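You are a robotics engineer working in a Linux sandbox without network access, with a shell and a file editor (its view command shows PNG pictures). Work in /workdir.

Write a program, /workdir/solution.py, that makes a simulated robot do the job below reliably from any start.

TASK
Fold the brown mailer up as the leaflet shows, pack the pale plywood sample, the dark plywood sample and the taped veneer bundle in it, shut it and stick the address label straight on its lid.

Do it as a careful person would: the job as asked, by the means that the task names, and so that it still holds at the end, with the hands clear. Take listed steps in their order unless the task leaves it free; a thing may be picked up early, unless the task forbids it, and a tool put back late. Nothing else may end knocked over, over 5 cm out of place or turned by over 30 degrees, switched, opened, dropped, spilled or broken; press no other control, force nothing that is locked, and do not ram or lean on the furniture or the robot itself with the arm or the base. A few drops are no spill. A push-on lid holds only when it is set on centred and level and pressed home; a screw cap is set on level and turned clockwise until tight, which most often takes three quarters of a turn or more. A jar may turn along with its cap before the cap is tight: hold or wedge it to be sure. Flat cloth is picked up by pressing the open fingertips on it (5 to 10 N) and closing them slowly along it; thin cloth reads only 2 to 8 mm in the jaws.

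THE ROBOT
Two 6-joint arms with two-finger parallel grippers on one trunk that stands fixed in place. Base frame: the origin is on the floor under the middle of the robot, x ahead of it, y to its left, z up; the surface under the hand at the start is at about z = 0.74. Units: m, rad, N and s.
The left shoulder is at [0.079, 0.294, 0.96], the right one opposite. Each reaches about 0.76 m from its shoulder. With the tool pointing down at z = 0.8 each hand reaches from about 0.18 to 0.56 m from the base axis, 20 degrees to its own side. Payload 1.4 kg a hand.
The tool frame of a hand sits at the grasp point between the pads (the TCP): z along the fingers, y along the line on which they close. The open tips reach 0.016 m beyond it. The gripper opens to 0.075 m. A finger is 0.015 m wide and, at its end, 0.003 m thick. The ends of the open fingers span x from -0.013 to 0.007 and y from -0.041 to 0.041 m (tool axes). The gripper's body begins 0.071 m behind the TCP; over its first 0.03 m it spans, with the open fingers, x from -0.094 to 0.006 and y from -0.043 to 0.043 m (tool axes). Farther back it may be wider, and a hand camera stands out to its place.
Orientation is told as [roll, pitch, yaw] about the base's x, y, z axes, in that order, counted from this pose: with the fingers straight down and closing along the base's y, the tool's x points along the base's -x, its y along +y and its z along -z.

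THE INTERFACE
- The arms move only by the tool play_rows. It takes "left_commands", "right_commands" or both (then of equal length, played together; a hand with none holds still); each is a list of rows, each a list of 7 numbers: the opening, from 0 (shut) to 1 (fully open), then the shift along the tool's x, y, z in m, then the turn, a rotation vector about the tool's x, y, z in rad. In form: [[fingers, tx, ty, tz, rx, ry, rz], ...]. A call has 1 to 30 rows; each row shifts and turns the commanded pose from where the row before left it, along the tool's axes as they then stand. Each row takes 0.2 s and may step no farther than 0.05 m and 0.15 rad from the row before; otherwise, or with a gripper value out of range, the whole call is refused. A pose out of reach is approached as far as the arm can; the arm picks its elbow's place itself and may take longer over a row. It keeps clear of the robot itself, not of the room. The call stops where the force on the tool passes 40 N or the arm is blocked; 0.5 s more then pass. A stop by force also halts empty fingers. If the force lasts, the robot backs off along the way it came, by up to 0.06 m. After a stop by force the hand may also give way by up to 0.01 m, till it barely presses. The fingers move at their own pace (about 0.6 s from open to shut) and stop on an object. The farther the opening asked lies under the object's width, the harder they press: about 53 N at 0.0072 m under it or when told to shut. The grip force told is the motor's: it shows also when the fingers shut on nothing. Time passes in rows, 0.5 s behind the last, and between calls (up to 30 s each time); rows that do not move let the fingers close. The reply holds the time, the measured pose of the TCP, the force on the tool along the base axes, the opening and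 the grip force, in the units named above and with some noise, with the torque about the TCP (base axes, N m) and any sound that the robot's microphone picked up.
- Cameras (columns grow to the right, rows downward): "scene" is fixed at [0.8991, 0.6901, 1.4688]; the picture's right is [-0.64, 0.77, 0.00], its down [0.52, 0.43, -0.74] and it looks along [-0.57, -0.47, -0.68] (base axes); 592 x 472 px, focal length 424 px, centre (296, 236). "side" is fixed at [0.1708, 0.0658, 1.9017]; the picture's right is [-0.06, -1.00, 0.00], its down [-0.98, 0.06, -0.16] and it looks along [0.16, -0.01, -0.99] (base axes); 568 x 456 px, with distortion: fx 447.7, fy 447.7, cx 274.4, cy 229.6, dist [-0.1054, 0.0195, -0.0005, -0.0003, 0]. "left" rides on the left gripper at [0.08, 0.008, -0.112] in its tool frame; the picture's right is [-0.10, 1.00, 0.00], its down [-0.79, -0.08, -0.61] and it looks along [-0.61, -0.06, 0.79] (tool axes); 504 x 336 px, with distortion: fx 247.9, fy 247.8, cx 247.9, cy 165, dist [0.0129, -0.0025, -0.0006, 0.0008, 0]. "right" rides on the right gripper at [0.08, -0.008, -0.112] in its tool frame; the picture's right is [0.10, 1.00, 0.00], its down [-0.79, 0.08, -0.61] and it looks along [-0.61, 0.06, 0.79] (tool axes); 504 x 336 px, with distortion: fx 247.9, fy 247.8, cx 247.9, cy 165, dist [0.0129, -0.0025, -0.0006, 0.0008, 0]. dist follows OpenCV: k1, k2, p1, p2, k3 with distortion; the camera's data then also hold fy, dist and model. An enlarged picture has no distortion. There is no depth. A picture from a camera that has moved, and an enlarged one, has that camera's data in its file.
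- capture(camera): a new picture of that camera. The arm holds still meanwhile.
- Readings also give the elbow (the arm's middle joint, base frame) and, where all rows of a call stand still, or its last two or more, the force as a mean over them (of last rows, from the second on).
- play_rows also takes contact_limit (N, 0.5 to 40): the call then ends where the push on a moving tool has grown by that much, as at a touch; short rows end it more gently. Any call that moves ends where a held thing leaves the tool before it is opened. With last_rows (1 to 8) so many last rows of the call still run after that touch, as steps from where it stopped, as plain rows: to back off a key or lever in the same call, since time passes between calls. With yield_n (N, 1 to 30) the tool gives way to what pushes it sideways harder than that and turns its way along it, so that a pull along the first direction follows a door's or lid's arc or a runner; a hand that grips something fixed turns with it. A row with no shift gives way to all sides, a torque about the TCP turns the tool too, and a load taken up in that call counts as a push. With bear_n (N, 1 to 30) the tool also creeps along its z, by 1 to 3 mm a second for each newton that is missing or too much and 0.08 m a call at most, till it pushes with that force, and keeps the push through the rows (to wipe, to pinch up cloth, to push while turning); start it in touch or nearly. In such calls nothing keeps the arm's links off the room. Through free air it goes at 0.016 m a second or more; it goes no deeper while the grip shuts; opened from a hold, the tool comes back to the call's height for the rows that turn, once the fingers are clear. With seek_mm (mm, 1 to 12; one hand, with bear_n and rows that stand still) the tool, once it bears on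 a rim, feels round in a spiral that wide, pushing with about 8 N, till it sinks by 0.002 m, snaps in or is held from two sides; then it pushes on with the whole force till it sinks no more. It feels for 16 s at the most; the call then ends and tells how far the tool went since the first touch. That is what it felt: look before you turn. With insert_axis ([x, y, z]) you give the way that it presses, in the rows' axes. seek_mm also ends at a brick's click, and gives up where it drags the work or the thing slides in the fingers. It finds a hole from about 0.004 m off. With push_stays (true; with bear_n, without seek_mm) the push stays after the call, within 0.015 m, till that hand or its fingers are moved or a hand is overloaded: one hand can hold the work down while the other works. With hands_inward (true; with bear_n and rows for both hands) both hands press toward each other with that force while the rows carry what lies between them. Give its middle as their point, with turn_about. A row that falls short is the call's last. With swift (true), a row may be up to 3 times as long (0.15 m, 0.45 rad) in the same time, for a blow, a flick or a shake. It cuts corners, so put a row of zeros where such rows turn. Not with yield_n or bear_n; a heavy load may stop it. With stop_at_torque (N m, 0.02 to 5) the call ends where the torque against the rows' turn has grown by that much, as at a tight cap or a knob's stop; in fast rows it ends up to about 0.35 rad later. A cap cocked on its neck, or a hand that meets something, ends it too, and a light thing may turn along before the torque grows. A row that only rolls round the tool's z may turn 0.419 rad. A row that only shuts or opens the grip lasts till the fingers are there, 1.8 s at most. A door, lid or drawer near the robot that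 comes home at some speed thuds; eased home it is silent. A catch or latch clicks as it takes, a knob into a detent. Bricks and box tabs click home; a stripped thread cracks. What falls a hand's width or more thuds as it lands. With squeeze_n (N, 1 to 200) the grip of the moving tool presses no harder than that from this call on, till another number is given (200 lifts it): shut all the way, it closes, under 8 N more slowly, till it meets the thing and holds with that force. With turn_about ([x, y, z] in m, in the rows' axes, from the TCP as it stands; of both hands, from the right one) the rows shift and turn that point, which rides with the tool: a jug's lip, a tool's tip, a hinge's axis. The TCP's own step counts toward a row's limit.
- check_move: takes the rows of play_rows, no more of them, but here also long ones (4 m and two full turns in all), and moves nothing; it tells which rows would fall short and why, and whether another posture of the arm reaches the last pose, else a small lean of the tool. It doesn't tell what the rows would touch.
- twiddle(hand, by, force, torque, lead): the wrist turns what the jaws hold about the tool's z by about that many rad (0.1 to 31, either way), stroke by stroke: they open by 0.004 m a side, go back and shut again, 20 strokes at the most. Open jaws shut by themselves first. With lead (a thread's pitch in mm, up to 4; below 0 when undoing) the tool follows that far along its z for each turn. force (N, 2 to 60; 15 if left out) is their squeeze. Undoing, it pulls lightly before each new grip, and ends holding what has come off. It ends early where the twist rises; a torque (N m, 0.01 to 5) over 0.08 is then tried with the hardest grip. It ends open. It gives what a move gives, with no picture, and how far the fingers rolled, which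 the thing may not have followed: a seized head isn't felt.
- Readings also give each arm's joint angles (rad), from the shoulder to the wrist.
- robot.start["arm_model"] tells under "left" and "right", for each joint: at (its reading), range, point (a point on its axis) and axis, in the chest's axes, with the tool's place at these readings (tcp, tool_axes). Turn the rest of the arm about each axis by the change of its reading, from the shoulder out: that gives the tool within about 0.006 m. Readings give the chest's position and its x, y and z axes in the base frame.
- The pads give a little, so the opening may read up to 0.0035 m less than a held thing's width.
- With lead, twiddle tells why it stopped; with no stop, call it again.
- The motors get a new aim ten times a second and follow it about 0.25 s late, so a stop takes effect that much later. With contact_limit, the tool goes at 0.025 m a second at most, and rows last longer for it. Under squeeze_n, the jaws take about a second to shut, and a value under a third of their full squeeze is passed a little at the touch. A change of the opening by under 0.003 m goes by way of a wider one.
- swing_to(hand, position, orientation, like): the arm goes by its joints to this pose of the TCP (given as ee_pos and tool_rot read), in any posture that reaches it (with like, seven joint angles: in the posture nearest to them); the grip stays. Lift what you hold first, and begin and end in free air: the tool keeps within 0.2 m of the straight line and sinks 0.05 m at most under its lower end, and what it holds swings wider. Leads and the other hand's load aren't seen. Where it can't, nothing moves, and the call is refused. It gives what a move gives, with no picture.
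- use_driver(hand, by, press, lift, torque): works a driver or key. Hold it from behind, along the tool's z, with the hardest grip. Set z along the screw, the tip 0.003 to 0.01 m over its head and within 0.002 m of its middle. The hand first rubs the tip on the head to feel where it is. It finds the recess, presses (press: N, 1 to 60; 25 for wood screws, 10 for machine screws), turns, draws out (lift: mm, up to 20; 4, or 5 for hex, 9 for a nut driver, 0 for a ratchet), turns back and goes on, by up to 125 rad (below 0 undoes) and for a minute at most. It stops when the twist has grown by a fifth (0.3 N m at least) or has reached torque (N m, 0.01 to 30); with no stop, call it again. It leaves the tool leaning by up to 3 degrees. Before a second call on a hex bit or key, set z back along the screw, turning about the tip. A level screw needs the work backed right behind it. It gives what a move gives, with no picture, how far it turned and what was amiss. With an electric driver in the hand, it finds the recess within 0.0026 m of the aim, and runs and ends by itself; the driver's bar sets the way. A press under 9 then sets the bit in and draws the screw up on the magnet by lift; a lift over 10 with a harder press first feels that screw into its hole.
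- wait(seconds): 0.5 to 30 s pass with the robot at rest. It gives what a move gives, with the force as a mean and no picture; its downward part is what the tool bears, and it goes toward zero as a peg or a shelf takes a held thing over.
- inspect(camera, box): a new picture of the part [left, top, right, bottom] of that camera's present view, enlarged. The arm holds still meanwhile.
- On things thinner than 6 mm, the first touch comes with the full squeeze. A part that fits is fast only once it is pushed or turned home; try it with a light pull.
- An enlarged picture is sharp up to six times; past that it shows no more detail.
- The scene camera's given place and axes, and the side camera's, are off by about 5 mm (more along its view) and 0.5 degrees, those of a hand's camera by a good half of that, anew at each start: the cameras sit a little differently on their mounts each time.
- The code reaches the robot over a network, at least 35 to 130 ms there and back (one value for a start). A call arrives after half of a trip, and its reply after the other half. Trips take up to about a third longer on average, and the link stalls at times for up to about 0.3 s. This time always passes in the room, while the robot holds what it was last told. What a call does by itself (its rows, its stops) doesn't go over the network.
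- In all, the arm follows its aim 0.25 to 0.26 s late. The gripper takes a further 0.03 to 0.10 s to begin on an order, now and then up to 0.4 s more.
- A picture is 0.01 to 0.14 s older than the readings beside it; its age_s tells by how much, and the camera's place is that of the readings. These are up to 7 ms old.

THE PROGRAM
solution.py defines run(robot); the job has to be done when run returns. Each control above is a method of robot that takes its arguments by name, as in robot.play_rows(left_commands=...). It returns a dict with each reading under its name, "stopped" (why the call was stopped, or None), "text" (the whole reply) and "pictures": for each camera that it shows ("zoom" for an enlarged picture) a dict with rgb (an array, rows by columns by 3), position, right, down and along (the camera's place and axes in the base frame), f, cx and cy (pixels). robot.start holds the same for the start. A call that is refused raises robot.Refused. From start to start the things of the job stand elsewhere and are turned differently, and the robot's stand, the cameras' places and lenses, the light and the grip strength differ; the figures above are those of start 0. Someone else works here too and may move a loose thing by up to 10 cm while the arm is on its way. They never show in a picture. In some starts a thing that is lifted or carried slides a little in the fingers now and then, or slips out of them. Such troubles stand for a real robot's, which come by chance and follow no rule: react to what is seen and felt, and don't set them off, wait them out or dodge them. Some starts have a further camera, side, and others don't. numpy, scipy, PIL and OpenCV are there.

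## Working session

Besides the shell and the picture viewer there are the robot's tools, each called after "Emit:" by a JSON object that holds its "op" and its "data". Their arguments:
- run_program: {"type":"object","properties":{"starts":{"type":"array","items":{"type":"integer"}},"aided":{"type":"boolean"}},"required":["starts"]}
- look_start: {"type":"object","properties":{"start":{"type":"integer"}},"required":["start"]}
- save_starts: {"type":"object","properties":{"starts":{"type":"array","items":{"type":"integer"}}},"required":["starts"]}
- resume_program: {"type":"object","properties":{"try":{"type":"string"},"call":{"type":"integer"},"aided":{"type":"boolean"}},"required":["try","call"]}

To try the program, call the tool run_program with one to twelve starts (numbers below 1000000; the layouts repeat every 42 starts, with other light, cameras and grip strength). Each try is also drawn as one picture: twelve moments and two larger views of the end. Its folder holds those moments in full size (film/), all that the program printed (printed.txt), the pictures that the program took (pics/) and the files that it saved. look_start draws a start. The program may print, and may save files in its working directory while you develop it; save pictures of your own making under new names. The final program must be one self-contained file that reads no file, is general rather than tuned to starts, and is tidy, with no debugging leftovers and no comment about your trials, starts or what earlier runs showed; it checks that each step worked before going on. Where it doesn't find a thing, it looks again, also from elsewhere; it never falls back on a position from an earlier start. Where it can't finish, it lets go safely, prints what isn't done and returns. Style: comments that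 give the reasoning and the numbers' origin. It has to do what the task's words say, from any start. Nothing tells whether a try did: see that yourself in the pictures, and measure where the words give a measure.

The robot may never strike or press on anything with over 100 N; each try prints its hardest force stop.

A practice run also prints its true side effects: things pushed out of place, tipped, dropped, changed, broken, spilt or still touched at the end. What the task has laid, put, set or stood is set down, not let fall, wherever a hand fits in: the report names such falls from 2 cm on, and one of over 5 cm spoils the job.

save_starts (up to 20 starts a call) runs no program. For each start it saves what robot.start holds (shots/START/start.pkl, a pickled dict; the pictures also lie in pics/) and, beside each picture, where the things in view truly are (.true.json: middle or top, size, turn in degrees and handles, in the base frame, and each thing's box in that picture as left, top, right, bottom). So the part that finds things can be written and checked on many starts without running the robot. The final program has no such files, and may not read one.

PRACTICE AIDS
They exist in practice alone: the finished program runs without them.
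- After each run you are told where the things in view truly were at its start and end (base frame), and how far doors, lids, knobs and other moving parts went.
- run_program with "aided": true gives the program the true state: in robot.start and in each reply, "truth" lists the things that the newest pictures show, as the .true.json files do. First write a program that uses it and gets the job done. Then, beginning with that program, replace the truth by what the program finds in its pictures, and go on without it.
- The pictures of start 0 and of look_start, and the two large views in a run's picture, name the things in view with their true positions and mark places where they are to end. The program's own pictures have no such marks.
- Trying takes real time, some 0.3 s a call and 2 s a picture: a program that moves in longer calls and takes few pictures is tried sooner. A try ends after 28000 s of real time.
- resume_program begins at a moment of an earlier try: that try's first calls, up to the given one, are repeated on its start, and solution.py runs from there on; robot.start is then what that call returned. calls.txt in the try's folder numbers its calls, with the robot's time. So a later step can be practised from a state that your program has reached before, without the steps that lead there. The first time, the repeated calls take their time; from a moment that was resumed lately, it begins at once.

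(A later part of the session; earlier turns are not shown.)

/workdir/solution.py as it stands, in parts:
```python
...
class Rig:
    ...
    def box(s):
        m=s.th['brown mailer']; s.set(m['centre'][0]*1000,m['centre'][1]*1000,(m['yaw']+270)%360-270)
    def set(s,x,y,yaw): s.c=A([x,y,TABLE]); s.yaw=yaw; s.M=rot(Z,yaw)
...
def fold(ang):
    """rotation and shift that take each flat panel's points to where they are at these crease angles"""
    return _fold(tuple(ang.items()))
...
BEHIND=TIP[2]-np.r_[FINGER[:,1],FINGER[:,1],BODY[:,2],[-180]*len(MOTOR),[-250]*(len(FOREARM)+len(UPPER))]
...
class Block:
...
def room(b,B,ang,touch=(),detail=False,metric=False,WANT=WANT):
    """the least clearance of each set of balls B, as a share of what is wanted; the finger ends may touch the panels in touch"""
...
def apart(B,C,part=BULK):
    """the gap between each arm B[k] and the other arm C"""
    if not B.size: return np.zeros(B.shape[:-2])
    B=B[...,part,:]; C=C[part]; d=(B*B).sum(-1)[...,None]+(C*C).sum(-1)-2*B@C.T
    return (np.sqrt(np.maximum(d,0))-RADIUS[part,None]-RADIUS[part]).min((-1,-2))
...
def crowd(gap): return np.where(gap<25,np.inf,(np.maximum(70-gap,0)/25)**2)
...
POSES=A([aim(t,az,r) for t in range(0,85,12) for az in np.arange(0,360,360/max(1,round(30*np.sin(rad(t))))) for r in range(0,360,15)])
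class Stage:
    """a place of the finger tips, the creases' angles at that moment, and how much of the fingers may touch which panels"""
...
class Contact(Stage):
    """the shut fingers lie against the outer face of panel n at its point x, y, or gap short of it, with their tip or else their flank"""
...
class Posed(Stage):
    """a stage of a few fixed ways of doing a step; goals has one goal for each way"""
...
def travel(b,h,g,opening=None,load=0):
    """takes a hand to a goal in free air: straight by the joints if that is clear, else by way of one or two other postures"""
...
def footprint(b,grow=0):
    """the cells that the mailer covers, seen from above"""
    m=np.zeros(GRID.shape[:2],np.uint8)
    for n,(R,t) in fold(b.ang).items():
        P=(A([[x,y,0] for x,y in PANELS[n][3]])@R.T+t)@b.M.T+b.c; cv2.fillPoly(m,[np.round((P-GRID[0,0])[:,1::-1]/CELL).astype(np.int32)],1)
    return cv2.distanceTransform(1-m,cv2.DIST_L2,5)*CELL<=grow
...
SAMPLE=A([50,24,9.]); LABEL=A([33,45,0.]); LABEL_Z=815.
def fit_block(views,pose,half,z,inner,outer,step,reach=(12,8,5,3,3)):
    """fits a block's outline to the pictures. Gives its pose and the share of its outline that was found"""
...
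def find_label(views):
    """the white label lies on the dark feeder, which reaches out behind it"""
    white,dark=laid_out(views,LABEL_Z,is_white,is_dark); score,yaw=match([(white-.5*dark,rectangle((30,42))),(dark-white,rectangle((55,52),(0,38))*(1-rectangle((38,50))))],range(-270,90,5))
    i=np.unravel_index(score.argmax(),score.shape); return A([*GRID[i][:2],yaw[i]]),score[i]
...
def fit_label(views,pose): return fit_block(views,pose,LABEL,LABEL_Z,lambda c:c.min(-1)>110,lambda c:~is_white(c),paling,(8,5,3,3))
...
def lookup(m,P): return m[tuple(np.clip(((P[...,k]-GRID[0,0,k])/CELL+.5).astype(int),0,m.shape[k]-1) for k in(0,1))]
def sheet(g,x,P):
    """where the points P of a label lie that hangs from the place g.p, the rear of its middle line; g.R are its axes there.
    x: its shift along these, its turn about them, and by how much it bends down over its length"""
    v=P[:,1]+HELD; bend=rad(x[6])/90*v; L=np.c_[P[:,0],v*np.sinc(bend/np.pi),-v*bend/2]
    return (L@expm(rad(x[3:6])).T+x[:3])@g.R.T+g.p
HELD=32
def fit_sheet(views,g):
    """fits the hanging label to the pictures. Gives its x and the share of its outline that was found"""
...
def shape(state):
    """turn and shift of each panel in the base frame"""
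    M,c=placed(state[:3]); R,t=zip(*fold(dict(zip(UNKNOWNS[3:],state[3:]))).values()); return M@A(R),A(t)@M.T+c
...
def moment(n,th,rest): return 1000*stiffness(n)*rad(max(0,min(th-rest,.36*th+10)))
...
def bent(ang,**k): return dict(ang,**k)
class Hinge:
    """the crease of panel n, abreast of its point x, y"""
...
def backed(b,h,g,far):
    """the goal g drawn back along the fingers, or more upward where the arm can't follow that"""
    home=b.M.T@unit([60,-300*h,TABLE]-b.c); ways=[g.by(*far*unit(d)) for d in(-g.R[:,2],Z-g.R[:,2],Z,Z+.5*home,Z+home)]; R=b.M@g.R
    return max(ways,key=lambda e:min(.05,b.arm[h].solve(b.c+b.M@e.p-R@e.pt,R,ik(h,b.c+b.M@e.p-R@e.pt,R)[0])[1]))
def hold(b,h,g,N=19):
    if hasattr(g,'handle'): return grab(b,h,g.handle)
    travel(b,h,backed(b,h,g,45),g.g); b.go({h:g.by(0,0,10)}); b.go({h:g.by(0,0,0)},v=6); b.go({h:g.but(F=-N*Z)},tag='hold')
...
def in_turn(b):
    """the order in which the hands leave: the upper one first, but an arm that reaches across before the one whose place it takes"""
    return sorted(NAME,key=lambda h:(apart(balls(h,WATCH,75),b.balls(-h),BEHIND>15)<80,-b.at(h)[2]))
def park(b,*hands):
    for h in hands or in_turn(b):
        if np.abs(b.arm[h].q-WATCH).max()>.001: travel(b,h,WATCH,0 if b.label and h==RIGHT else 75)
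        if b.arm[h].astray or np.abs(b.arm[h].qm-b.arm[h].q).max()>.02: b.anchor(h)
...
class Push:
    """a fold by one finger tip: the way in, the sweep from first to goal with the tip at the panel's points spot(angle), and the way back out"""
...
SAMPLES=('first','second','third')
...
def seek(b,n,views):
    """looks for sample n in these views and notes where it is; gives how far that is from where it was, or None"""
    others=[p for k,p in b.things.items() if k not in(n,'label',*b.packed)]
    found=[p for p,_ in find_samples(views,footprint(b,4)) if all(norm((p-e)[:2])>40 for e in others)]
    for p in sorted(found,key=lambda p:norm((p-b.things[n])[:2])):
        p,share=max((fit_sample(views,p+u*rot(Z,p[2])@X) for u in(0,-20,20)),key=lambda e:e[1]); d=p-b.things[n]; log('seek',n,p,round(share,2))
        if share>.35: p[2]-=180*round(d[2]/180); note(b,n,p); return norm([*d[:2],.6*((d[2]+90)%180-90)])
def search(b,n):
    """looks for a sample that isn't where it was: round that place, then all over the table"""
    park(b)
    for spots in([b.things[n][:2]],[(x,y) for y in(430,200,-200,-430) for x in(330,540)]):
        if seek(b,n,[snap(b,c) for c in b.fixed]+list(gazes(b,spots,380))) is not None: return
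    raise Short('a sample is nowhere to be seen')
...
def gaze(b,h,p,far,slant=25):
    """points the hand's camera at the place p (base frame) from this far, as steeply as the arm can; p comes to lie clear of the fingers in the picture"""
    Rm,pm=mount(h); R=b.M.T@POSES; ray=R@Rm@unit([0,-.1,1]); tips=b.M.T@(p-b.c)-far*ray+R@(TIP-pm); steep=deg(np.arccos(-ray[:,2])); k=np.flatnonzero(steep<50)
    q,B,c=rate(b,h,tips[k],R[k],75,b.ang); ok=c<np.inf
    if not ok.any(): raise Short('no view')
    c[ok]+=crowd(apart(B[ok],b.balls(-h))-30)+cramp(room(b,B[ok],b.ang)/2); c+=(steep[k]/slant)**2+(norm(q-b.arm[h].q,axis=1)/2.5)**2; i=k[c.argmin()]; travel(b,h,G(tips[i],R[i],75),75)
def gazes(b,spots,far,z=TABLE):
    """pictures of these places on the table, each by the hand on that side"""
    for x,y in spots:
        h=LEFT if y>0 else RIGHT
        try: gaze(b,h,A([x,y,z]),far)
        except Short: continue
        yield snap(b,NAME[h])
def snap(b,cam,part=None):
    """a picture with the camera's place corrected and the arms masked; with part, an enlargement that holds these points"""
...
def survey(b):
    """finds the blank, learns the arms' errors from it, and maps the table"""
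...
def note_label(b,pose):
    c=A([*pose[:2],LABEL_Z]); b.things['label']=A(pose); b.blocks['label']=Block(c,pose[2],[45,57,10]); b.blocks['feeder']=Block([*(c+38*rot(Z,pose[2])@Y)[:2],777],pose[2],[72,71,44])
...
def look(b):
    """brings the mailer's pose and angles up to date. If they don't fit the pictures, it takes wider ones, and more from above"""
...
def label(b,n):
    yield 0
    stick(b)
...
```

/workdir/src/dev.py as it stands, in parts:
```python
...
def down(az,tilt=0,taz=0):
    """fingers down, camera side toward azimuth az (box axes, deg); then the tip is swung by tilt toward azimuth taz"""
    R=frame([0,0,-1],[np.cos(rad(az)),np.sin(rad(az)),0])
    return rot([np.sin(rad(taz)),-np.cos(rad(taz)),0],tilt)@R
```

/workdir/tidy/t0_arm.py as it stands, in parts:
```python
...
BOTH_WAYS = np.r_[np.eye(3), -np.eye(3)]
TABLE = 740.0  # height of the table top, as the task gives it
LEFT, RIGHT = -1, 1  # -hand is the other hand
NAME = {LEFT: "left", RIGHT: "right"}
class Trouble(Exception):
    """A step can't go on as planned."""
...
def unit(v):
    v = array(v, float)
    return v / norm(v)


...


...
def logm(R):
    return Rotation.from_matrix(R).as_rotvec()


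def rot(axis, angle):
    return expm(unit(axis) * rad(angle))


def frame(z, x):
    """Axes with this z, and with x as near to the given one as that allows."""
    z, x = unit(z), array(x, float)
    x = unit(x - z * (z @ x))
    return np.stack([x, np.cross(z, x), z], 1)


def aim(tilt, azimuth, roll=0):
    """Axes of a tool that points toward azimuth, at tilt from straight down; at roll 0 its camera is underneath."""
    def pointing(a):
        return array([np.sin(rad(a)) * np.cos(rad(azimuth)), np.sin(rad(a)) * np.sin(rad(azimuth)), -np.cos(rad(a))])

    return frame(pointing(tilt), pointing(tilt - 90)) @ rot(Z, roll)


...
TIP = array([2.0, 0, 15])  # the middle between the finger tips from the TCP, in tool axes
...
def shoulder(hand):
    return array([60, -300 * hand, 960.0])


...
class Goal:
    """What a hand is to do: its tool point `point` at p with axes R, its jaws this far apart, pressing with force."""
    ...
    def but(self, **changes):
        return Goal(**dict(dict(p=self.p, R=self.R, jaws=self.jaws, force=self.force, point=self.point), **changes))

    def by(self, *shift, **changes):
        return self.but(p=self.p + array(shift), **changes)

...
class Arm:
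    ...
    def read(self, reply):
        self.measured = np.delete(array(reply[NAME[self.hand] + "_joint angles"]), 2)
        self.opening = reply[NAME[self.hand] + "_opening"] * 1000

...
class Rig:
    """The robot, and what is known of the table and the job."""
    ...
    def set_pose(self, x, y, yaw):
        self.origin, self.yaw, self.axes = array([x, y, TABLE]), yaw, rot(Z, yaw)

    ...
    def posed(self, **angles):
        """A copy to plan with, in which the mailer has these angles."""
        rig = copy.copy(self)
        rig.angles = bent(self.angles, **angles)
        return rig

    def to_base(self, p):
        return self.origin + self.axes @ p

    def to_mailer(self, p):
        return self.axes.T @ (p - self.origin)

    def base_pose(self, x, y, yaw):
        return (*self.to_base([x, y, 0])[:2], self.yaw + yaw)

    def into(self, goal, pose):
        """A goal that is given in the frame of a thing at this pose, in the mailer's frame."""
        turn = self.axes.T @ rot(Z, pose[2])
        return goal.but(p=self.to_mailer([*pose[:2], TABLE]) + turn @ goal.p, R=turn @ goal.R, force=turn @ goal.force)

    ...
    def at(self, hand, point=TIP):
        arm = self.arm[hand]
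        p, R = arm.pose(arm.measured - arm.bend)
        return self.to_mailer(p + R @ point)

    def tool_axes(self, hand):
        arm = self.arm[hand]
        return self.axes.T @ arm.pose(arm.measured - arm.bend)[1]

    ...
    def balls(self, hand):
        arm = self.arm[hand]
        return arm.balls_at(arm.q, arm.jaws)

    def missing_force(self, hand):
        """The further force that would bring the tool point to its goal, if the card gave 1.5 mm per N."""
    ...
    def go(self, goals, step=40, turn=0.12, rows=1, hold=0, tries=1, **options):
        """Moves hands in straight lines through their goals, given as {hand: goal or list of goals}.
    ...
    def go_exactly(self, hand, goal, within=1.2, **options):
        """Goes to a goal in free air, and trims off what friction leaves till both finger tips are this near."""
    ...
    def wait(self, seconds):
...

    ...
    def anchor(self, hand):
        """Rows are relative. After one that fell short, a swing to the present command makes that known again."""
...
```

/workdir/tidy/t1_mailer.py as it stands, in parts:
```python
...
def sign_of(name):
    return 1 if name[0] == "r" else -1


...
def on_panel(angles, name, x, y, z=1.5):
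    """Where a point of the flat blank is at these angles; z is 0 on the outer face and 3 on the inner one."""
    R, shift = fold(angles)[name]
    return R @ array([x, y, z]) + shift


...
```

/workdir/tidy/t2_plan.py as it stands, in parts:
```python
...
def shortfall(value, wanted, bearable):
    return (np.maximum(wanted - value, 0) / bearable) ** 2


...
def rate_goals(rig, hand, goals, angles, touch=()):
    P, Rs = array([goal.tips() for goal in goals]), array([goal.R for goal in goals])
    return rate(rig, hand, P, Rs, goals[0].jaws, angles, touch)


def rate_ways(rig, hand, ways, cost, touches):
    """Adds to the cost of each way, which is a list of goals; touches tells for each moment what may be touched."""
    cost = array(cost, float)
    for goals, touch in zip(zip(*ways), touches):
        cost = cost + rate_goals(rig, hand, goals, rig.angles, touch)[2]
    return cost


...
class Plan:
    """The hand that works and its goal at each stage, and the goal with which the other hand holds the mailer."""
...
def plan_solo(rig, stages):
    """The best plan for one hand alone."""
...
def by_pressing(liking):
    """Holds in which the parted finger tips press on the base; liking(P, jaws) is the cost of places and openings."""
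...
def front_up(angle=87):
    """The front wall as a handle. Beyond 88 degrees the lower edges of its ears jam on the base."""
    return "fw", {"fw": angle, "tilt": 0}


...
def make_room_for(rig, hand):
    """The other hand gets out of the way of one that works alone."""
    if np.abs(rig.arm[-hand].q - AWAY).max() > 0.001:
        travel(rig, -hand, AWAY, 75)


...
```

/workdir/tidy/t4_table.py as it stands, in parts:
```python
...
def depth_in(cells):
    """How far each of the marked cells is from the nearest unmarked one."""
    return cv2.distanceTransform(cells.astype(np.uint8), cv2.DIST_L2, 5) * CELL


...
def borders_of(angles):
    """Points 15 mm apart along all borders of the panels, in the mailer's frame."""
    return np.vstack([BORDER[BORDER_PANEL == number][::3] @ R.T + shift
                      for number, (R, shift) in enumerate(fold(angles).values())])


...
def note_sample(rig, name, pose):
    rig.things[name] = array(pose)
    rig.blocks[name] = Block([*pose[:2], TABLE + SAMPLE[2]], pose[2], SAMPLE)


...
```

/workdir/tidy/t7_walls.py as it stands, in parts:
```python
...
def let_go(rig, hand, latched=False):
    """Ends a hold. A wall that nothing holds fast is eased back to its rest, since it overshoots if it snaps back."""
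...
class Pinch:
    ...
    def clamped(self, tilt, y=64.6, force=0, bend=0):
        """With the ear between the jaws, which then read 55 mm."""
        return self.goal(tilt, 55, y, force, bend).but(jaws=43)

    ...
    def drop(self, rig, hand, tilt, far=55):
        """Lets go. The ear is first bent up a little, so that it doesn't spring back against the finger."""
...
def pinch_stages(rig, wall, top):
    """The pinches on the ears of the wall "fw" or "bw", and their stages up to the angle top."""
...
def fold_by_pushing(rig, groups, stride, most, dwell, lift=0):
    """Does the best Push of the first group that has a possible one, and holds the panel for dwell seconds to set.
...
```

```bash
            rig.angles = bent(rig.angles, bw=84, fw=87, tilt=0, **{side + panel: a for panel, a in LATCHED.items()})


def curl(rig, hand, way):
    """Follows the goals of a roll, adding up to 6 N where the hand lags. row counts as in ROLL."""
    extra = 0 * Z
    for row, goal in enumerate(way, len(ROLL) - len(way)):
        free = [row < 5, 1, 1]  # later the jaws straddle the wall, which sets their place across it
        for _ in range(3 if row > 1 else 1):
            rig.go({hand: goal.but(force=goal.force + extra)}, step=8, turn=0.07)
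            missing = rig.missing_force(hand) * free
            extra = at_most(extra * free + 0.6 * missing, 6)
            if norm(missing) < 1.5:
                break
        if rig.at(hand, goal.point)[2] > goal.p[2] + 15:
            raise Trouble("the fingers are caught on the side wall")


def latch(rig, hand, astride, clear, on_top, has_clicked):
    """Squeezes the doubled wall and works it down till its tabs click into the base."""
    arm = rig.arm[hand]
    for _ in range(4):
        rig.go({hand: astride.but(jaws=0)}, rows=3, hold=6, squeeze_n=60)
        if arm.opening < 13:
            break
        rig.go({hand: astride.but(jaws=arm.opening + 4)}, hold=1)
    doubled = 6 < arm.opening < 13  # two walls and an ear are 9 mm
    # A raised corner of an ear may hold the wall top up. The jaws then slide to and fro along the wall, pressing down,
    # loosely enough for the inner wall to sink between them.
    for force, squeeze in ((12, 10), (21, 12), (27, 16), (27, 10)) if doubled else ():
        rig.go({hand: astride.but(jaws=0)}, hold=3, squeeze_n=squeeze)
        rig.go({hand: [astride.by(0, y, z, jaws=0, force=-force * Z) for y, z in ((8, -2), (-8, -4), (0, -6))]}, step=4)
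        if has_clicked():
            break
    rig.go({hand: astride.but(p=rig.at(hand, astride.point))})
    rig.grip(hand, 24, squeeze_n=200)
    rig.go({hand: clear}, step=20)
    if doubled and not has_clicked():  # the wall top is 66 mm up
        rig.go_exactly(hand, on_top)
        rig.go({hand: on_top.by(0, 0, -13)}, step=5)
        rig.go({hand: on_top.by(0, 0, -14, force=-22 * Z)})
        rig.wait(3)
        rig.go({hand: [on_top.by(0, 0, -13), on_top.by(0, 0, 15)]})


EOF
python3 - <<'EOF'
p='/workdir/tidy/t0_arm.py'; s=open(p).read()
def sub(a,b):
    global s
    assert s.count(a)==1,(a,s.count(a)); s=s.replace(a,b)
sub('''from functools import lru_cache
''','''from collections import namedtuple
from contextlib import suppress
from functools import lru_cache
''')
sub('''def expm(rotation_vector):''','''def at_most(v, length):
    return v * min(1, length / (norm(v) + 1e-6))


def expm(rotation_vector):''')
sub('self.cameras = dict(robot.start["pictures"])','self.cameras = {name: View(picture) for name, picture in robot.start["pictures"].items()}')
sub('''    def wait(self, seconds):
        if seconds:
            self.last = {**self.last, **self.robot.wait(seconds=seconds)}
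''','''    def wait(self, seconds):
        self.hear(self.robot.wait(seconds=seconds))

    def hear(self, reply):
        self.last = {**self.last, **reply}
        self.clicks += "click" in reply.get("text", "")
        for arm in self.arm.values():
            arm.read(self.last)
''')
sub('''            reply = self.robot.swing_to(hand=NAME[hand], position=list(p / 1000), orientation=list(orientation),
                                        like=list(np.insert(arm.command, 2, 0)))
        except self.robot.Refused:
            reply = {}
        self.last = {**self.last, **reply}
        arm.read(self.last)
        arm.astray = not reply
        if arm.astray:
            arm.rest()
''','''            self.hear(self.robot.swing_to(hand=NAME[hand], position=list(p / 1000), orientation=list(orientation),
                                          like=list(np.insert(arm.command, 2, 0))))
            arm.astray = False
        except self.robot.Refused:
            arm.rest()
            arm.astray = True
''')
sub('''            self.last = self.robot.play_rows(**rows, **options)
''','''            self.hear(self.robot.play_rows(**rows, **options))
''')
sub('''        self.clicks += "click" in text
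        for arm in self.arm.values():
            arm.read(self.last)
        if "commanded pose is now" in text:
            self.reset()
            self.last["text"] = text
            raise Stopped("a held thing left the jaws" if "left the tool" in text else "a hand met too much force")
''','''        if "commanded pose is now" in text:
            self.reset()
            if "left the tool" in text:
                raise Slipped("a held thing left the jaws")
            raise Stopped("a hand met too much force")
''')
sub('''    """The robot ended a move by itself: too much force, or a held thing left the jaws."""
''','''    """The robot ended a move by itself."""


class Slipped(Stopped):
    """It did so because a held thing left the jaws."""
''')
sub('''        except Stopped:
            # Card that folds away between the jaws is also told as leaving the tool; that uses a quarter of a try.
            if tries > 0 and "left the tool" in self.last["text"]:
''','''        except Stopped as stop:
            # Card that folds away between the jaws is also told as leaving them; that uses a quarter of a try.
            if tries > 0 and isinstance(stop, Slipped):
''')
open(p,'w').write(s)
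EOF
grep -h "RETRY" runs/0[67]*/log.txt | cut -c1-50 | sed 's/[-0-9.]\+/N/g' | sort | uniq -c | sort -rn | head -20; grep -h -B3 -A6 "RETRY the sample\|RETRY stopped" runs/07[012]*/log.txt | cut -c1-200 | head -120
```

```text
     44 RETRY the arms find no way
     33 RETRY stopped
     16 RETRY ear slips
     13 RETRY no hand can slide the mailer
     12 RETRY short
      5 RETRY the fingers are caught on the side wall
      5 RETRY no hand can bring the label to the lid
      3 RETRY no plan
      3 RETRY a sample lies out of reach
      2 RETRY the sample is not between the jaws
      1 RETRY the mailer is not recognised
      1 RETRY the label stayed on the feeder
      1 RETRY the label is not on its feeder
      1 RETRY no hand can carry a sample to its place
anchor 261.0 [0. 0. 0. 0. 0. 0.] [0. 0. 0. 0. 0. 0.] 
haul 261.0 L[-129 244 24] d[1 0 0] F[-1 0 1] o43 box[-12 131 2]-5/0 bw=0 lbe=1
   q [-12.  12.  75.  86.  90.   0.]
RETRY stopped
   fit rbe 2 [-0.8]
ANG 273.1 q0.94 [ 381.   71. -115.]   err[-4.   4.3  0.1] 
STEP crease the front wall 273.1
  there [ 421.    51.3 -108.9] [] inf
  there [ 381.    51.3 -102.9] [] 7.2
  there [ 381.   111.3 -114.9] [] 8.4
--
anchor 118.9 [0. 0. 0. 0. 0. 0.] [0. 0. 0. 0. 0. 0.] 
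 118.9 L[-398 3 22] d[0 0 0] F[1 -1 1] o40 
   q [-12.  12.  74.  86.  90.  -0.]
RETRY stopped
seek second [321.6 511.7  -1.7] 0.98
transfer second 0.7 left [321.6 511.7 178.3] [ 0.  0. -1.] [-396.2    2.4    4. ]
seek second [382.4 518.   -0.3] 1.0
transfer second 0.7 left [382.4 518.  179.7] [ 0.  0. -1.] [-396.2    2.4    4. ]
seek second [380.6 517.1  -0.3] 1.0
at 140.2 L[-401 66 7] d[-1 3 3] F[1 -1 1] o72 
--
anchor 113.5 [0. 0. 0. 0. 0. 0.] [0. 0. 0. 0. 0. 0.] 
 113.5 L[-346 45 93] d[-1 1 1] F[0 -1 0] o41 
   q [-12.  12.  74.  86.  90.  -0.]
RETRY stopped
seek third [475.7 347.8  11. ] 0.91
transfer third 0.0 left [475.7 347.8  11. ] [ 0.  0. -1.] [-430.2  -29.2    4. ]
seek third [476.8 347.3  11.2] 1.0
at 132.7 L[-321 61 3] d[1 -1 -1] F[0 -2 1] o73 
held 135.0 L[-322 60 1] d[1 -3 -3] F[1 -2 0] o48 R[382 -96 299] d[1 0 -2] F[-1 -3 -1] o75 
down 142.1 L[-431 -27 3] d[-1 2 -1] F[-1 0 -1] o48 
--
anchor 160.2 [0. 0. 0. 0. 0. 0.] [0. 0. 0. 0. 0. 0.] 
 160.2 L[-216 255 90] d[0 0 0] F[1 1 0] o40 
   q [-12.  11.  74.  86.  90.  -0.]
RETRY stopped
seek second [296.3 204.2  28.2] 0.74
transfer second 1.2 left [296.3 204.2  28.2] [ 0.  0. -1.] [-184.8  406.9    4. ]
seek second [296.1 203.4  27.8] 1.0
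at 185.1 L[-218 258 3] d[-2 0 -1] F[1 0 1] o72 
held 187.5 L[-218 258 2] d[-3 -1 -2] F[1 0 1] o48 R[53 -245 299] d[0 -1 -2] F[-2 1 -1] o75 
down 194.0 L[-186 408 2] d[-1 1 -2] F[-1 -1 2] o48 
--
anchor 1054.5 [0. 0. 0. 0. 0. 0.] [-0.1 -0.1  0.  -0.2  0.4  0. ] 
close11 1054.5 R[-20 -18 117] d[0 2 2] F[-1 1 0] o75 box[-12 -13 1]-3/0 
   q [ 47.  24. 116.  -9.  88. -35.]
RETRY stopped
   fit bw 160 [12.]
   fit l 20 [9.5]
   fit tf 59 [31.]
   fit rlw 2 [2.3]
ANG 1062.9 q0.93 [ 417.   51. -109.] fw=88 bw=84 l=31 tf=61 rlw=101 llw=98  err[5.5 3.6 0. ] llw-5
STEP shut the lid 1062.9
--
anchor 1223.4 [0. 0. 0. 0. 0. 0.] [-0.1  0.  -0.1 -0.1  0.4 -0.1] 
close11 1223.4 R[-20 -22 115] d[0 3 1] F[1 1 -1] o75 box[-16 -25 1]-3/0 tf=66
   q [ 52.  26. 112. -12.  88. -29.]
RETRY stopped
   fit bw 200 [11.8]
   fit l 49 [6.1]
   fit tf 31 [31.]
ANG 1232.0 q0.92 [ 410.   83. -106.] fw=87 bw=87 l=24 tf=67 rlw=106 llw=93  err[ 7.1 -2.5 -0.2] l-5
STEP shut the lid 1232.0
  there [ 430.1   42.5 -106.2] [] 3.0
--
seek third [579.8 294.3  18.5] 0.97
at 247.7 L[334 268 11] d[4 -2 5] F[0 1 2] o72 box[-2 -1 2]0/0 
held 250.7 L[329 270 5] d[-1 0 -2] F[-1 0 0] o40 R[-195 -185 300] d[-1 0 0] F[-1 0 -2] o75 
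RETRY the sample is not between the jaws
seek third [546.7 217.   11.6] 0.79
transfer third 0.4 left [546.7 217.   11.6] [ 0.3 -0.1 -1. ] [245.7 522.3   5.5]
seek third [546.2 217.9  12.5] 0.98
at 273.0 L[262 222 4] d[0 1 -1] F[-2 2 1] o72 
held 275.5 L[261 222 3] d[-1 1 -2] F[1 -1 3] o47 R[-196 -185 300] d[-3 0 0] F[0 1 -2] o75 
down 284.8 L[243 522 5] d[-3 0 -1] F[-1 1 1] o47 
--
anchor 795.9 [0. 0. 0. 0. 0. 0.] [0.  0.1 0.  0.  0.  0. ] 
 795.9 L[-196 -4 180] d[0 0 0] F[0 -1 1] o40 
   q [-12.  12.  74.  86.  90.   0.]
RETRY stopped
seek third [570.  245.6 139.6] 0.99
transfer third 1.0 left [570.  245.6 139.6] [ 0.2  0.4 -0.9] [-30.    8.    9.3]
seek third [569.4 246.8 139.7] 1.0
at 816.5 L[-273 31 6] d[0 -2 0] F[0 0 1] o72 
held 818.9 L[-272 32 4] d[1 -1 -2] F[0 0 2] o47 R[378 52 298] d[2 2 -1] F[1 -1 0] o75 
down 829.5 L[-32 7 14] d[-2 -1 5] F[-1 -3 0] o47 
--
anchor 1143.1 [0. 0. 0. 0. 0. 0.] [-0.1  0.   0.   0.   0.   0.1] 
close10 1143.1 R[-12 8 137] d[1 1 0] F[0 0 0] o57 box[-18 -2 2]-4/0 
   q [ 42.  22. 114.  -5.  86. -44.]
RETRY stopped
   fit bw 145 [11.9]
   fit l 39 [11.7]
   fit tf 6 [11.8]
   fit rlw 3 [12.2]
   fit llw 2 [-11.9]
   fit fw 3 [-2.3]
--
seek third [537.1 398.9 124.5] 1.0
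at 114.1 L[-309 -11 23] d[-6 4 18] F[3 -2 1] o72 box[-6 -2 1]0/0 
held 117.1 L[-306 -12 22] d[-3 4 16] F[1 0 1] o40 R[429 269 297] d[2 0 0] F[0 -1 0] o75 
RETRY the sample is not between the jaws
seek third [536.1 397.1 124. ] 0.99
transfer third 0.7 left [536.1 397.1 124. ] [ 0.1  0.3 -1. ] [-311.  -163.4    5.5]
seek third [535.2 397.1 124.1] 1.0
at 137.2 L[-301 -16 6] d[0 0 0] F[1 -1 1] o72 
held 140.1 L[-300 -16 4] d[0 0 -2] F[2 -2 0] o47 R[427 272 298] d[1 3 1] F[-1 -1 -2] o75 
down 148.8 L[-310 -164 6] d[1 0 0] F[1 0 1] o47 
--
anchor 987.9 [0. 0. 0. 0. 0. 0.] [0. 0. 0. 0. 0. 0.] 
 987.9 R[368 22 100] d[0 0 0] F[0 0 1] o40 
   q [  7.  -1. 138.  13.  87.  -9.]
RETRY stopped
seek first [ 371.4 -268.4   18.2] 0.88
transfer first 0.8 right [ 371.4 -268.4   18.2] [-0.2  0.4 -0.9] [30.   8.   9.3]
seek first [ 400.5 -273.3   16.9] 0.8
transfer first 0.8 right [ 400.5 -273.3   16.9] [-0.2  0.4 -0.9] [30.   8.   9.3]
seek first [ 453.3 -280.3   14.5] 0.63
transfer first 1.2 right [ 453.3 -280.3   14.5] [-0.2  0.4 -0.9] [30.   8.   9.3]
```

```bash
cd /workdir; cat > tidy/t8_move.py <<'EOF'
# ======================================================================================================================
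# Sliding the mailer over the table
# ======================================================================================================================

def routes(rig):
    """Ways (arrays of poses) to places that leave the mailer room, the likelier ones first; the first way is to stay.

    They are the shortest paths on a lattice of poses. Both arms reach all parts of the mailer best at x = 430, with
    its front toward the robot and turned by 16 degrees either way.
    """
    now, pitch = rig.pose(), array([20, 20, 6])
    yield now[None]
    low = np.minimum(np.ceil(([280, -180, -140] - now) / pitch), 0)
    high = np.maximum(np.floor(([500, 290, -40] - now) / pitch), 0)
    poses = now + pitch * np.stack(np.meshgrid(*map(np.arange, low, high + 1), indexing="ij"), -1)
    borders, cells = borders_of(rig.angles), GRID + (TABLE + 10) * Z

    def gaps_to(names, height):
        """At each pose, how far the mailer's parts under this height are from these blocks; below 0 within them."""
        away = np.min([rig.blocks[name].away(cells) for name in names], 0)
        away, under = away - depth_in(away == 0), borders[borders[:, 2] < height]
        return np.stack([lookup(away, poses[:, :, k, None] * [1, 1, 0] + under @ rot(Z, yaw).T).min(-1)
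                         for k, yaw in enumerate(poses[0, 0, :, 2])], -1).ravel()

    gaps = np.minimum(gaps_to(["clutter"], np.inf), gaps_to(["feeder", "label"], 110))
    samples = sum(gaps_to([name], 45) < 30 for name in SAMPLES if name in rig.blocks)  # these can be set aside
    tolls, index, links = 1 + samples + shortfall(gaps, 30, 6), np.arange(len(gaps)).reshape(poses.shape[:3]), []
    for move in array(list(np.ndindex(3, 3, 3)))[14:] - 1:  # one of each pair of opposite neighbours
        i, j = (index[tuple(slice(max(0, d), n + min(0, d)) for d, n in zip(way, index.shape))].ravel()
                for way in (move, -move))
        links.append((norm(move) * (tolls[i] + tolls[j]) / 2, i, j))
    lengths, i, j = map(np.concatenate, zip(*links))
    start, poses = index[tuple((-low).astype(int))], poses.reshape(-1, 3)
    far, origins = dijkstra(coo_matrix((lengths, (i, j)), shape=(len(poses),) * 2), False, start, True)
    x, y, yaw = poses.T
    cost = ((x - 430) / 30) ** 2 + (y / 150) ** 2 + ((np.abs(yaw + 90) - 16) / 11) ** 2
    cost += far / 15 + 0.4 * samples + shortfall(gaps, 70, 25)
    cost[(gaps < 14) | (np.abs((poses - now) / pitch).max(1) < 1.5)] = np.inf
    for alike in (1.4, 0.5):  # first poses that are unlike each other, then those between them
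        left = cost.copy()
        while left.min() < 40:
            path = [left.argmin()]
            cost[path[0]] = np.inf
            left[np.abs((poses - poses[path[0]]) / pitch / [1, 2, 1]).max(1) < alike] = np.inf
            while path[-1] != start:
                path.append(origins[path[-1]])
            way = poses[path[::-1]]
            way[1:-1] = (way[:-2] + way[1:-1] + way[2:]) / 3
            yield way


def rate_slide(rig, hand, goals, way, angles, touch):
    """The worst cost of each goal at five poses along a way; it is infinite where a joint would have to flip."""
    Qs, _, costs = zip(*[rate_goals(rig.moved(pose), hand, goals, angles, touch)
                         for pose in way[np.linspace(0, len(way) - 1, 5).astype(int)]])
    return np.where(np.abs(np.diff(Qs, axis=0)).max((0, 2)) > 1.5, np.inf, np.max(costs, 0))


def haul(rig, way):
    """Slides the mailer along a way by an ear of a wall that is still low."""
    def rated(rig, stage):
        return rate_goals(rig, hand, stage.goals, stage.angles, stage.touch)[2]

    best = np.inf
    for wall in [wall for wall, highest in (("bw", 20), ("fw", 55)) if rig.angles[wall] < highest]:
        pinches, stages = pinch_stages(rig, wall, max(12, rig.angles[wall] + 10))
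        flat = [rig.angles[("r" if pinch.side > 0 else "l") + wall[0] + "e"] <= 15 for pinch in pinches]
        for hand in NAME:
            cost = np.where(flat, stages[0].cost, np.inf) + np.max([rated(rig, stage) for stage in stages], 0)
            if cost.min() < best:
                cost += np.maximum(rate_slide(rig, hand, stages[-1].goals, way, stages[-1].angles, stages[-1].touch),
                                   rated(rig.moved(way[-1]), stages[0]))
            if cost.min() < best:
                best, choice = cost.min(), (hand, pinches[cost.argmin()], rig.angles[wall])
    yield best
    hand, pinch, rest = choice
    top = max(12, rest + 10)
    make_room_for(rig, hand)
    travel(rig, hand, pinch.above(rest), 70)
    pinch.take(rig, hand, rest, top)
    grip = pinch.clamped(top - 4, 64).by(0, 0, 4)
    rig.go({hand: [rig.into(grip, pose) for pose in way]}, step=15, turn=0.07, tries=0)
    rig.set_pose(*way[-1])
    # The opening jaws would kick the mailer aside, so the other hand pins it meanwhile, if it has room.
    pins = by_pressing(lambda _, jaws: abs(jaws - 56) / 20)(rig, -hand, [Stage(rig.at(hand), rig.angles)])
    pin = next((goal for _, goal, B in pins if apart(B, rig.balls(hand), BEHIND > 15) > 75), None)
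    if pin:
        try:
            hold(rig, -hand, pin, 8)
        except Blocked:
            pin = None
    pinch.drop(rig, hand, top - 8)
    if pin:
        let_go(rig, -hand)


def carry(rig, way):
    """Slides the mailer along a way by its standing front wall."""
    wall, shift = fold(rig.angles)["fw"]
    grips = [Goal(wall @ [x, -103, 1.5] + shift, rot(wall[:, 2], lean) @ frame(wall[:, 1], camera * wall[:, 0]), 26)
             for x in (30, -30) for lean in range(-50, 51, 10) for camera in (1, -1)]
    aboves, best, touch = [grip.by(*-50 * grip.R[:, 2]) for grip in grips], np.inf, {"fw": 60}
    for hand in NAME:
        costs = [rate_goals(rig.moved(pose), hand, aboves, rig.angles, touch)[2] for pose in way[[0, -1]]]
        cost = np.max([rate_slide(rig, hand, grips, way, rig.angles, touch), *costs], 0)
        cost += [abs(grip.R[0, 2]) for grip in grips]
        if cost.min() < best:
            best, choice = cost.min(), (hand, grips[cost.argmin()], aboves[cost.argmin()])
    yield best
    hand, grip, above = choice
    make_room_for(rig, hand)
    travel(rig, hand, above, grip.jaws)
    rig.go({hand: grip}, step=12)
    rig.grip(hand, 0, hold=3, squeeze_n=30)
    rig.go({hand: [rig.into(grip.but(jaws=0), pose) for pose in way]}, step=15, turn=0.07, tries=0)
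    rig.set_pose(*way[-1])
    rig.grip(hand, grip.jaws, squeeze_n=200)
    rig.go({hand: above}, step=20)


def slide(rig, way):
    """Moves the mailer along a way, as far as one grip can take it; gives the rest of the way."""
    means = [carry] * int(rig.angles["fw"] > 55) + [haul] * int(rig.angles["bw"] < 20)
    for end in sorted({max(2, round(len(way) * share)) for share in (1, 0.8, 0.6, 0.45, 0.3, 0.15)}, reverse=True):
        for work in (move(rig, way[:end]) for move in means):
            if next(work) < 12:
                next(work, None)
                return way[end - 1:]
    raise Trouble("no hand can slide the mailer")


# ======================================================================================================================
# Moving the samples
# ======================================================================================================================

# Grips across a sample's width, in its own frame, and their cost. An upright hand at its middle is best; a leaning
# one stays higher, so that the corners of its tips clear the table.
GRIPS = [(Goal([x, 0, 4 + 5 * abs(np.sin(rad(lean)))], rot(Y, lean) @ frame(-Z, camera * X), 72),
          (lean / 30) ** 2 + abs(x) / 15)
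         for lean in range(-54, 55, 9) for camera in (1, -1) for x in (0, -14, 14, -28, 28)]
SKEWS = (0, -14, 14, -26, 26)  # the jaws may meet a sample askew, since it turns straight as they shut
Place = namedtuple("Place", "pose height cost")  # for a sample; the height is that of its underside over the table


def takes(rig, name):
    """The goals for taking a sample with each of the GRIPS at each of the SKEWS, and each hand's cost for them."""
    goals = [rig.into(grip.but(R=rot(Z, skew) @ grip.R), rig.things[name]) for grip, _ in GRIPS for skew in SKEWS]
    liking = [cost + (skew / 10) ** 2 for _, cost in GRIPS for skew in SKEWS]
    ways, touches = [[goal, goal.by(0, 0, 50)] for goal in goals], [{name: 40, "table": 15}] * 2
    return goals, {hand: rate_ways(rig, hand, ways, liking, touches) for hand in NAME}


def grip_cost(rig, name):
    return min(cost.min() for cost in takes(rig, name)[1].values())


def plan_transfer(rig, name, places):
    """The cost of bringing a sample to the best of these places, and the hand, its two goals and that place."""
    (goals, costs), best, choice = takes(rig, name), np.inf, None
    touches = [{name: 40, "table": 15, "base": 15}] * 3
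    for hand, first in costs.items():
        best_skews = first.reshape(len(GRIPS), -1).argmin(1) + np.arange(len(GRIPS)) * len(SKEWS)
        for i in sorted(best_skews, key=first.item):
            if first[i] >= best:
                break
            grip = GRIPS[i // len(SKEWS)][0]
            puts = [rig.into(grip, array(place.pose) + turn * Z).by(0, 0, place.height, jaws=56)
                    for place in places for turn in (0, 180)]
            ways = [[put, put.by(0, 0, 35), put.by(0, 0, 100 - put.p[2])] for put in puts]
            cost = first[i] + rate_ways(rig, hand, ways, np.repeat([place.cost for place in places], 2), touches)
            if cost.min() < best:
                best, choice = cost.min(), (hand, goals[i], puts[cost.argmin()], places[cost.argmin() // 2])
    return best, choice


def rake(rig, name):
    """Pushes a sample that is too far off or too hemmed in to be gripped by 60 mm: homeward, or along one of its axes."""
    pose, best = rig.things[name], np.inf
    R, centre = rot(Z, pose[2]), array([*pose[:2], TABLE + 8])
    cells, taken = GRID + centre * Z, footprint(rig) | (rig.blocks["clutter"].table == 0)
    touch = {name: 30, "table": 15}
    for hand in NAME:
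        home = unit((shoulder(hand) - centre) * [1, 1, 0])
        far_corner = min((R @ [x, y, 0] for x in (-36, 36) for y in (-24, 24)), key=lambda corner: corner @ home)
        for direction, spot in [(home, far_corner)] + [(R @ axis, -R @ (axis * SAMPLE)) for axis in (X, -X, Y, -Y)]:
            then = copy.copy(rig)
            then.things, then.blocks = dict(rig.things), dict(rig.blocks)
            note_sample(then, name, pose + 60 * direction)
            covered = then.blocks[name].away(cells) < 8
            if (covered & taken).any() or any(block.away(cells[covered]).min() == 0
                                              for other, block in rig.blocks.items() if other != name):
                continue
            forward = rig.axes.T @ direction
            starts = [Goal(rig.to_mailer(centre + spot) - 24 * forward, R) for R in POSES[POSES[:, 2, 2] < -0.6][::2]]
            liking = [3 * (1 + start.R[2, 2]) + 3 * max(0, start.R[:, 2] @ forward) for start in starts]
            ways = [[start.by(0, 0, 45), start, start.by(*85 * forward)] for start in starts]
            cost = min(20, grip_cost(then, name)) + rate_ways(rig, hand, ways, liking, [touch, touch, {**touch, name: 999}])
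            if cost.min() < best:
                best, choice = cost.min(), (hand, ways[cost.argmin()], forward, then.things[name])
    yield best
    hand, (above, start, end), forward, pose = choice
    make_room_for(rig, hand)
    travel(rig, hand, above, 0)
    rig.go({hand: [start, end]}, step=10)
    rig.go({hand: end.by(*50 * Z - 7 * forward)})
    note_sample(rig, name, pose)


def transfer(rig, name, places):
    """Sets a sample down at the best of these places, and gives that place."""
    for _ in range(10):
        _, choice = plan_transfer(rig, name, places)
        if not choice:
            if grip_cost(rig, name) < np.inf:
                raise Trouble(f"no hand can carry the {name} to its place")
            work = rake(rig, name)
            if next(work) == np.inf:
                raise Trouble(f"the {name} lies out of reach")
            next(work, None)
            search(rig, name)
            continue
        hand, take, put, place = choice
        before = rig.things[name]
        make_room_for(rig, hand)
        travel(rig, hand, take.by(0, 0, 50), 72)
        moved = seek(rig, name, [snap(rig, NAME[hand])])  # someone may have moved it meanwhile
        if moved is None:
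            search(rig, name)
        elif moved <= 6:
            take = take.by(*rig.axes.T @ ((rig.things[name] - before) * [1, 1, 0]))
            if fetch(rig, name, hand, take, put, place.height):
                note_sample(rig, name, place.pose)
                return place
            search(rig, name)
    raise Trouble(f"the {name} could not be picked up")


def fetch(rig, name, hand, take, put, height):
    """Takes a sample and sets it down. If that fails, it gives False, with the hand empty and raised."""
    def holding():
        return 43 < arm.opening < 52  # it is 48 mm wide

    arm, raised = rig.arm[hand], take.by(0, 0, 85, jaws=40)
    rig.go_exactly(hand, take.by(0, 0, 24), 2, step=15)
    rig.go({hand: take}, step=15)
    rig.grip(hand, 40, hold=3, squeeze_n=30)
    try:
        if not holding():
            raise Trouble(f"the {name} is not between the jaws")
        rig.go({hand: raised}, step=25, tries=0)
        del rig.blocks[name]
        travel(rig, hand, put.by(0, 0, 95 - height), load=58)
        rig.go_exactly(hand, put.by(0, 0, 12, jaws=40), 2, step=25, tries=0)
        if not holding():
            raise Trouble(f"the {name} has slipped out")
    except Trouble as trouble:
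        print(f"Trying again: {trouble}.")
        if holding():  # it goes back to where it lay, rather than fall
            with suppress(Trouble):
                if norm((rig.at(hand) - take.p)[:2]) > 20:
                    travel(rig, hand, raised, load=58)
                rig.go({hand: take.but(jaws=40)}, step=10)
        note_sample(rig, name, [*rig.to_base(rig.at(hand))[:2], rig.things[name][2]])
        opened = rig.goal(hand).but(jaws=72)
        rig.go({hand: [opened, opened.by(0, 0, max(0, 90 - opened.p[2]))]}, squeeze_n=200)
        return False
    rig.go({hand: put.but(jaws=40, force=-2 * Z)}, step=6)
    rig.grip(hand, 58, squeeze_n=200)
    rig.go({hand: put.by(0, 0, 95 - height, jaws=58)}, step=25)
    return True


def spare_places(rig, name, used):
    """Free places on the table for a sample, on its own side and off the used cells, near where a hand reaches best."""
    gaps = np.minimum(depth_in(~used), depth_in(rig.blocks["clutter"].table & ~footprint(rig, 15)) - 10)
    side, cells = np.sign(rig.things[name][1] - rig.origin[1]), GRID[::4, ::4].reshape(-1, 3) + (TABLE + SAMPLE[2]) * Z
    free = np.min([lookup(gaps, cells)] + [block.away(cells) - 22 for other, block in rig.blocks.items()
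                                           if other != name], 0)
    cost = norm((cells[:, :2] - [380, side * 450]) / [100, 110], axis=1) ** 2 + shortfall(free, 75, 20)
    cost[(free <= 52) | (cells[:, 1] * side <= 0)] = np.inf
    return [Place((*cells[i, :2], yaw), 0, cost[i]) for i in np.argsort(cost)[:8] if cost[i] < 8 for yaw in (0, 60, 120)]


def pack(rig, name):
    """Lays a sample across the box. Two go side by side, which leaves the fingers room, and the third on top of them.

    A sample that is awkward to take is first moved to a better place on the table.
    """
    low = [np.sign(x) for x, _, z in rig.packed.values() if z < 10]
    slots = [(30 * side, 3, 0) for side in (1, -1) if side not in low]
    if len(low) == len(rig.packed):
        slots += [(30 * side, 21, 3) for side in low] + [(0, 21, 0)] * (len(low) == 2)
    places = [Place(rig.base_pose(x, 8, 90), height, cost) for x, height, cost in slots]
    cost, _ = plan_transfer(rig, name, places)
    awkward = cost > 12 and grip_cost(rig, name) > 1
    yield 11 if awkward else min(cost, 29)
    if awkward or cost == np.inf:
        transfer(rig, name, spare_places(rig, name, footprint(rig, 90)))
    else:
        place = transfer(rig, name, places)
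        rig.packed[name] = rig.to_mailer([*place.pose[:2], TABLE + place.height])
        del rig.blocks[name]


EOF
cat > tidy/t9_lid.py <<'EOF'
# ======================================================================================================================
# The lid
# ======================================================================================================================

def fold_wing(rig, wing):
    """Folds a wing of the lid so far that it stays beyond 90 degrees; else it would land on the side wall.

    The fingers take it low down, where they have little leverage on the lid. Still they draw the lid forward at first
    and push it back later, by the angles in giving.
    """
    def giving(angle):
        share = np.cos(rad(angle)) * min(1, (angle - rest) / 20)
        return {"l": rig.angles["l"] + (11 if share > 0 else 7) * share,
                "bw": rig.angles["bw"] + max(0, share) * (91 - rig.angles["bw"]) / 2}

    def clear(angles):
        return Stage(hinge.at(angles[wing], hinge.radius + 30, 28) + 25 * Z, angles)

    spot, rest = (sign_of(wing) * 137, 180), rig.angles[wing]
    hinge = Hinge(rig.angles, wing, *spot)
    push = Push(rig, wing, lambda _: spot, rest, 160, [clear(rig.angles), Contact(wing, *spot, rig.angles, 16)], clear,
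                front_up(88), giving)
    return fold_by_pushing(rig, [[push]], stride=16, most=4, dwell=12)


def tuck_stages(rig, top):
    """The jaws take the tuck flap by its faces, bend it to top with the lid leaning back, and ease it forward."""
    def stage(angles, jaws, back=0):
        (flap, shift), goals = fold(angles)["tf"], []
        for lean, x, y, side, camera in ways:
            fingers, across = flap @ [-side * np.sin(rad(lean)), -np.cos(rad(lean)), 0], camera * flap[:, 2]
            goals.append(Goal(flap @ [side * x, y, 1.5] + shift - back * fingers,
                              np.c_[np.cross(across, fingers), across, fingers], jaws))
        return Posed(goals, angles, {"tf": 90}, [(way[0] / 90) ** 2 / 6 for way in ways])

    # The tips stay 16 mm from the crease; a leaning hand grips nearer to the corner, so that its body clears the edge.
    ways = [(*grip, side, camera) for grip in ((0, 0, 260), (10, 20, 260), (20, 25, 261), (30, 30, 262), (40, 36, 263),
                                               (50, 42, 264), (60, 48, 266)) for side in (1, -1) for camera in (1, -1)]
    path = [rig.angles]
    for end in ({"tf": top, "l": -8}, {"tf": 0.6 * top - 3, "l": 0}):
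        start = path[-1]
        count = int(max(abs(a - start[name]) for name, a in end.items()) / 25) + 1
        path += [bent(start, **{name: start[name] + (a - start[name]) * i / count for name, a in end.items()})
                 for i in range(1, count + 1)]
    return [stage(path[0], 28, 62), stage(path[0], 28), *(stage(angles, 3) for angles in path[1:]),
            stage(path[-1], 18), stage(path[-1], 18, 62)]


def fold_tuck_flap(rig, _):
    """Creases the tuck flap, so that the jaws can later straddle the lid's edge. The samples weigh the mailer down."""
    for top in (95, 88, 80):
        plan = plan_solo(rig, tuck_stages(rig, top))
        if plan.hand:
            break
    yield plan.cost
    hand, (above, at, *way, opened, away), stages = plan.hand, plan.goals, plan.stages[2:-2]
    make_room_for(rig, hand)
    travel(rig, hand, above, 28)
    rig.go({hand: at}, step=12)
    rig.grip(hand, 0, hold=3, squeeze_n=45)
    for goal, stage in zip(way, stages):  # pressing toward the lid's hinge keeps the mailer on the table
        rig.go({hand: goal.but(jaws=0, force=-3 * fold(stage.angles)["l"][0][:, 1])}, step=10, turn=0.08)
        if stage.angles["tf"] > top - 1:
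            rig.wait(14)
    rig.go({hand: way[-1].but(jaws=0)})
    rig.go({hand: opened}, hold=2, squeeze_n=200)
    rig.go({hand: away}, step=15)
    rig.angles = stages[-1].angles


WEDGE = 44  # jaws this far apart, astride the lid's edge, keep the tuck flap at its stop of 115 degrees


def closing_stages(rig):
    """The open jaws straddle the lid's front edge, one tip on the lid and one on the tuck flap.

    They first bend the flap in, and then take the lid down till the flap is behind the front wall. At last the tip on
    the lid presses it shut, while the jaws open.
    """
    def add(lid, flap, tilt, place):
        """place(angles, across, off) gives the place of the lid's finger, the opening and the force.

        across is the line from the other finger to that one, and off is how far a leaning tip stays off the card.
        """
        angles = bent(rig.angles, l=lid, tf=flap, fw=90, bw=np.interp(lid - first, [0, 25], [rig.angles["bw"], 85]))
        goals = []
        for x, lean, camera, more in ways:
            R = rot(X, tilt + more) @ rot(Y, lean) @ frame(-Z, camera * X)
            across = R[:, 1] * np.sign(R[1, 1])
            p, jaws, force = place(angles, across, 5 * abs(np.sin(rad(lean))))
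            goals.append(Goal(p + x * X, R, jaws, force, TIP + R.T @ across * jaws / 2))
        cost = [((lean / 30) ** 2 + abs(x) / 50 + more / 16) / 10 for x, lean, _, more in ways]
        stages.append(Posed(goals, angles, {"l": 70, "tf": 70}, cost))

    def astride(radius, wider):
        """One tip is on the flap at this radius. The other one is `wider` off the lid, or else they form the wedge."""
        def place(angles, across, off):
            lid, flap = fold(angles)["l"][0], fold(angles)["tf"][0]
            tip = on_panel(angles, "tf", 0, 244.2 + radius, -off)
            jaws = (on_panel(angles, "l", 0, 200, -off) - tip) @ lid[:, 2] / (across @ lid[:, 2])
            if wider:
                jaws = min(75, jaws + wider)
                return tip + jaws * across, jaws, 0.68 * moment("tf", angles["tf"], rest) / radius * flap[:, 2]
            tip = tip + flap[:, 1] * (jaws - WEDGE) * (across @ lid[:, 2]) / (flap[:, 1] @ lid[:, 2])
            # The force shuts the lid. As much of it points to the hinge as the table's friction (0.38, with 2 N of
            # weight) bears, which keeps the fold between the jaws.
            force, inward = 0.72 * moment("l", angles["l"], 0) / 95 * lid[:, 2], -lid[:, 1]
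            bearable = (0.38 * (2 - force[2]) - force[1]) / max(inward[1] + 0.38 * inward[2], 0.1)
            return tip + WEDGE * across, WEDGE, force + inward * min(5, bearable)

        return place

    def on_lid(radius, jaws):
        return lambda angles, _, off: (on_panel(angles, "l", 0, 124.3 + radius, -off), jaws,
                                       4 * fold(angles)["l"][0][:, 2])

    def drawn_back(far):
        stages[-1].goals = [goal.by(*-far * goal.R[:, 2], force=0 * Z) for goal in stages[-1].goals]

    ways = list(product((0, 35, -35), (0, 15, -15, 30, -30, 40, -40), (1, -1), (0, 8)))
    stages, first, rest = [], rig.angles["l"], min(rig.angles["tf"], 55)
    for far in (40, 8):
        add(first, rest, max(0, first - 8), astride(34, 24))
        drawn_back(far)
    for lid, flap, radius, wider in ((8, 65, 47.5, 15), (12, 85, 50, 10), (12, 102, 43, 4), (18, 113, 42, 0),
                                     (32, 116, 42, 0), (45, 116, 42, 0), (57, 116, 42, 0), (67, 116, 42, 0),
                                     (72, 112, 42, 0)):
        # Pushing the flap takes the lid along, and the more so the less the flap has been creased.
        lid = max(lid, first + 0.7 * lid) + 0.35 * (50 - rest) if wider else max(lid, first + 0.5 * lid)
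        add(lid, flap, max(0, lid - 25, first - 8), astride(radius, wider))
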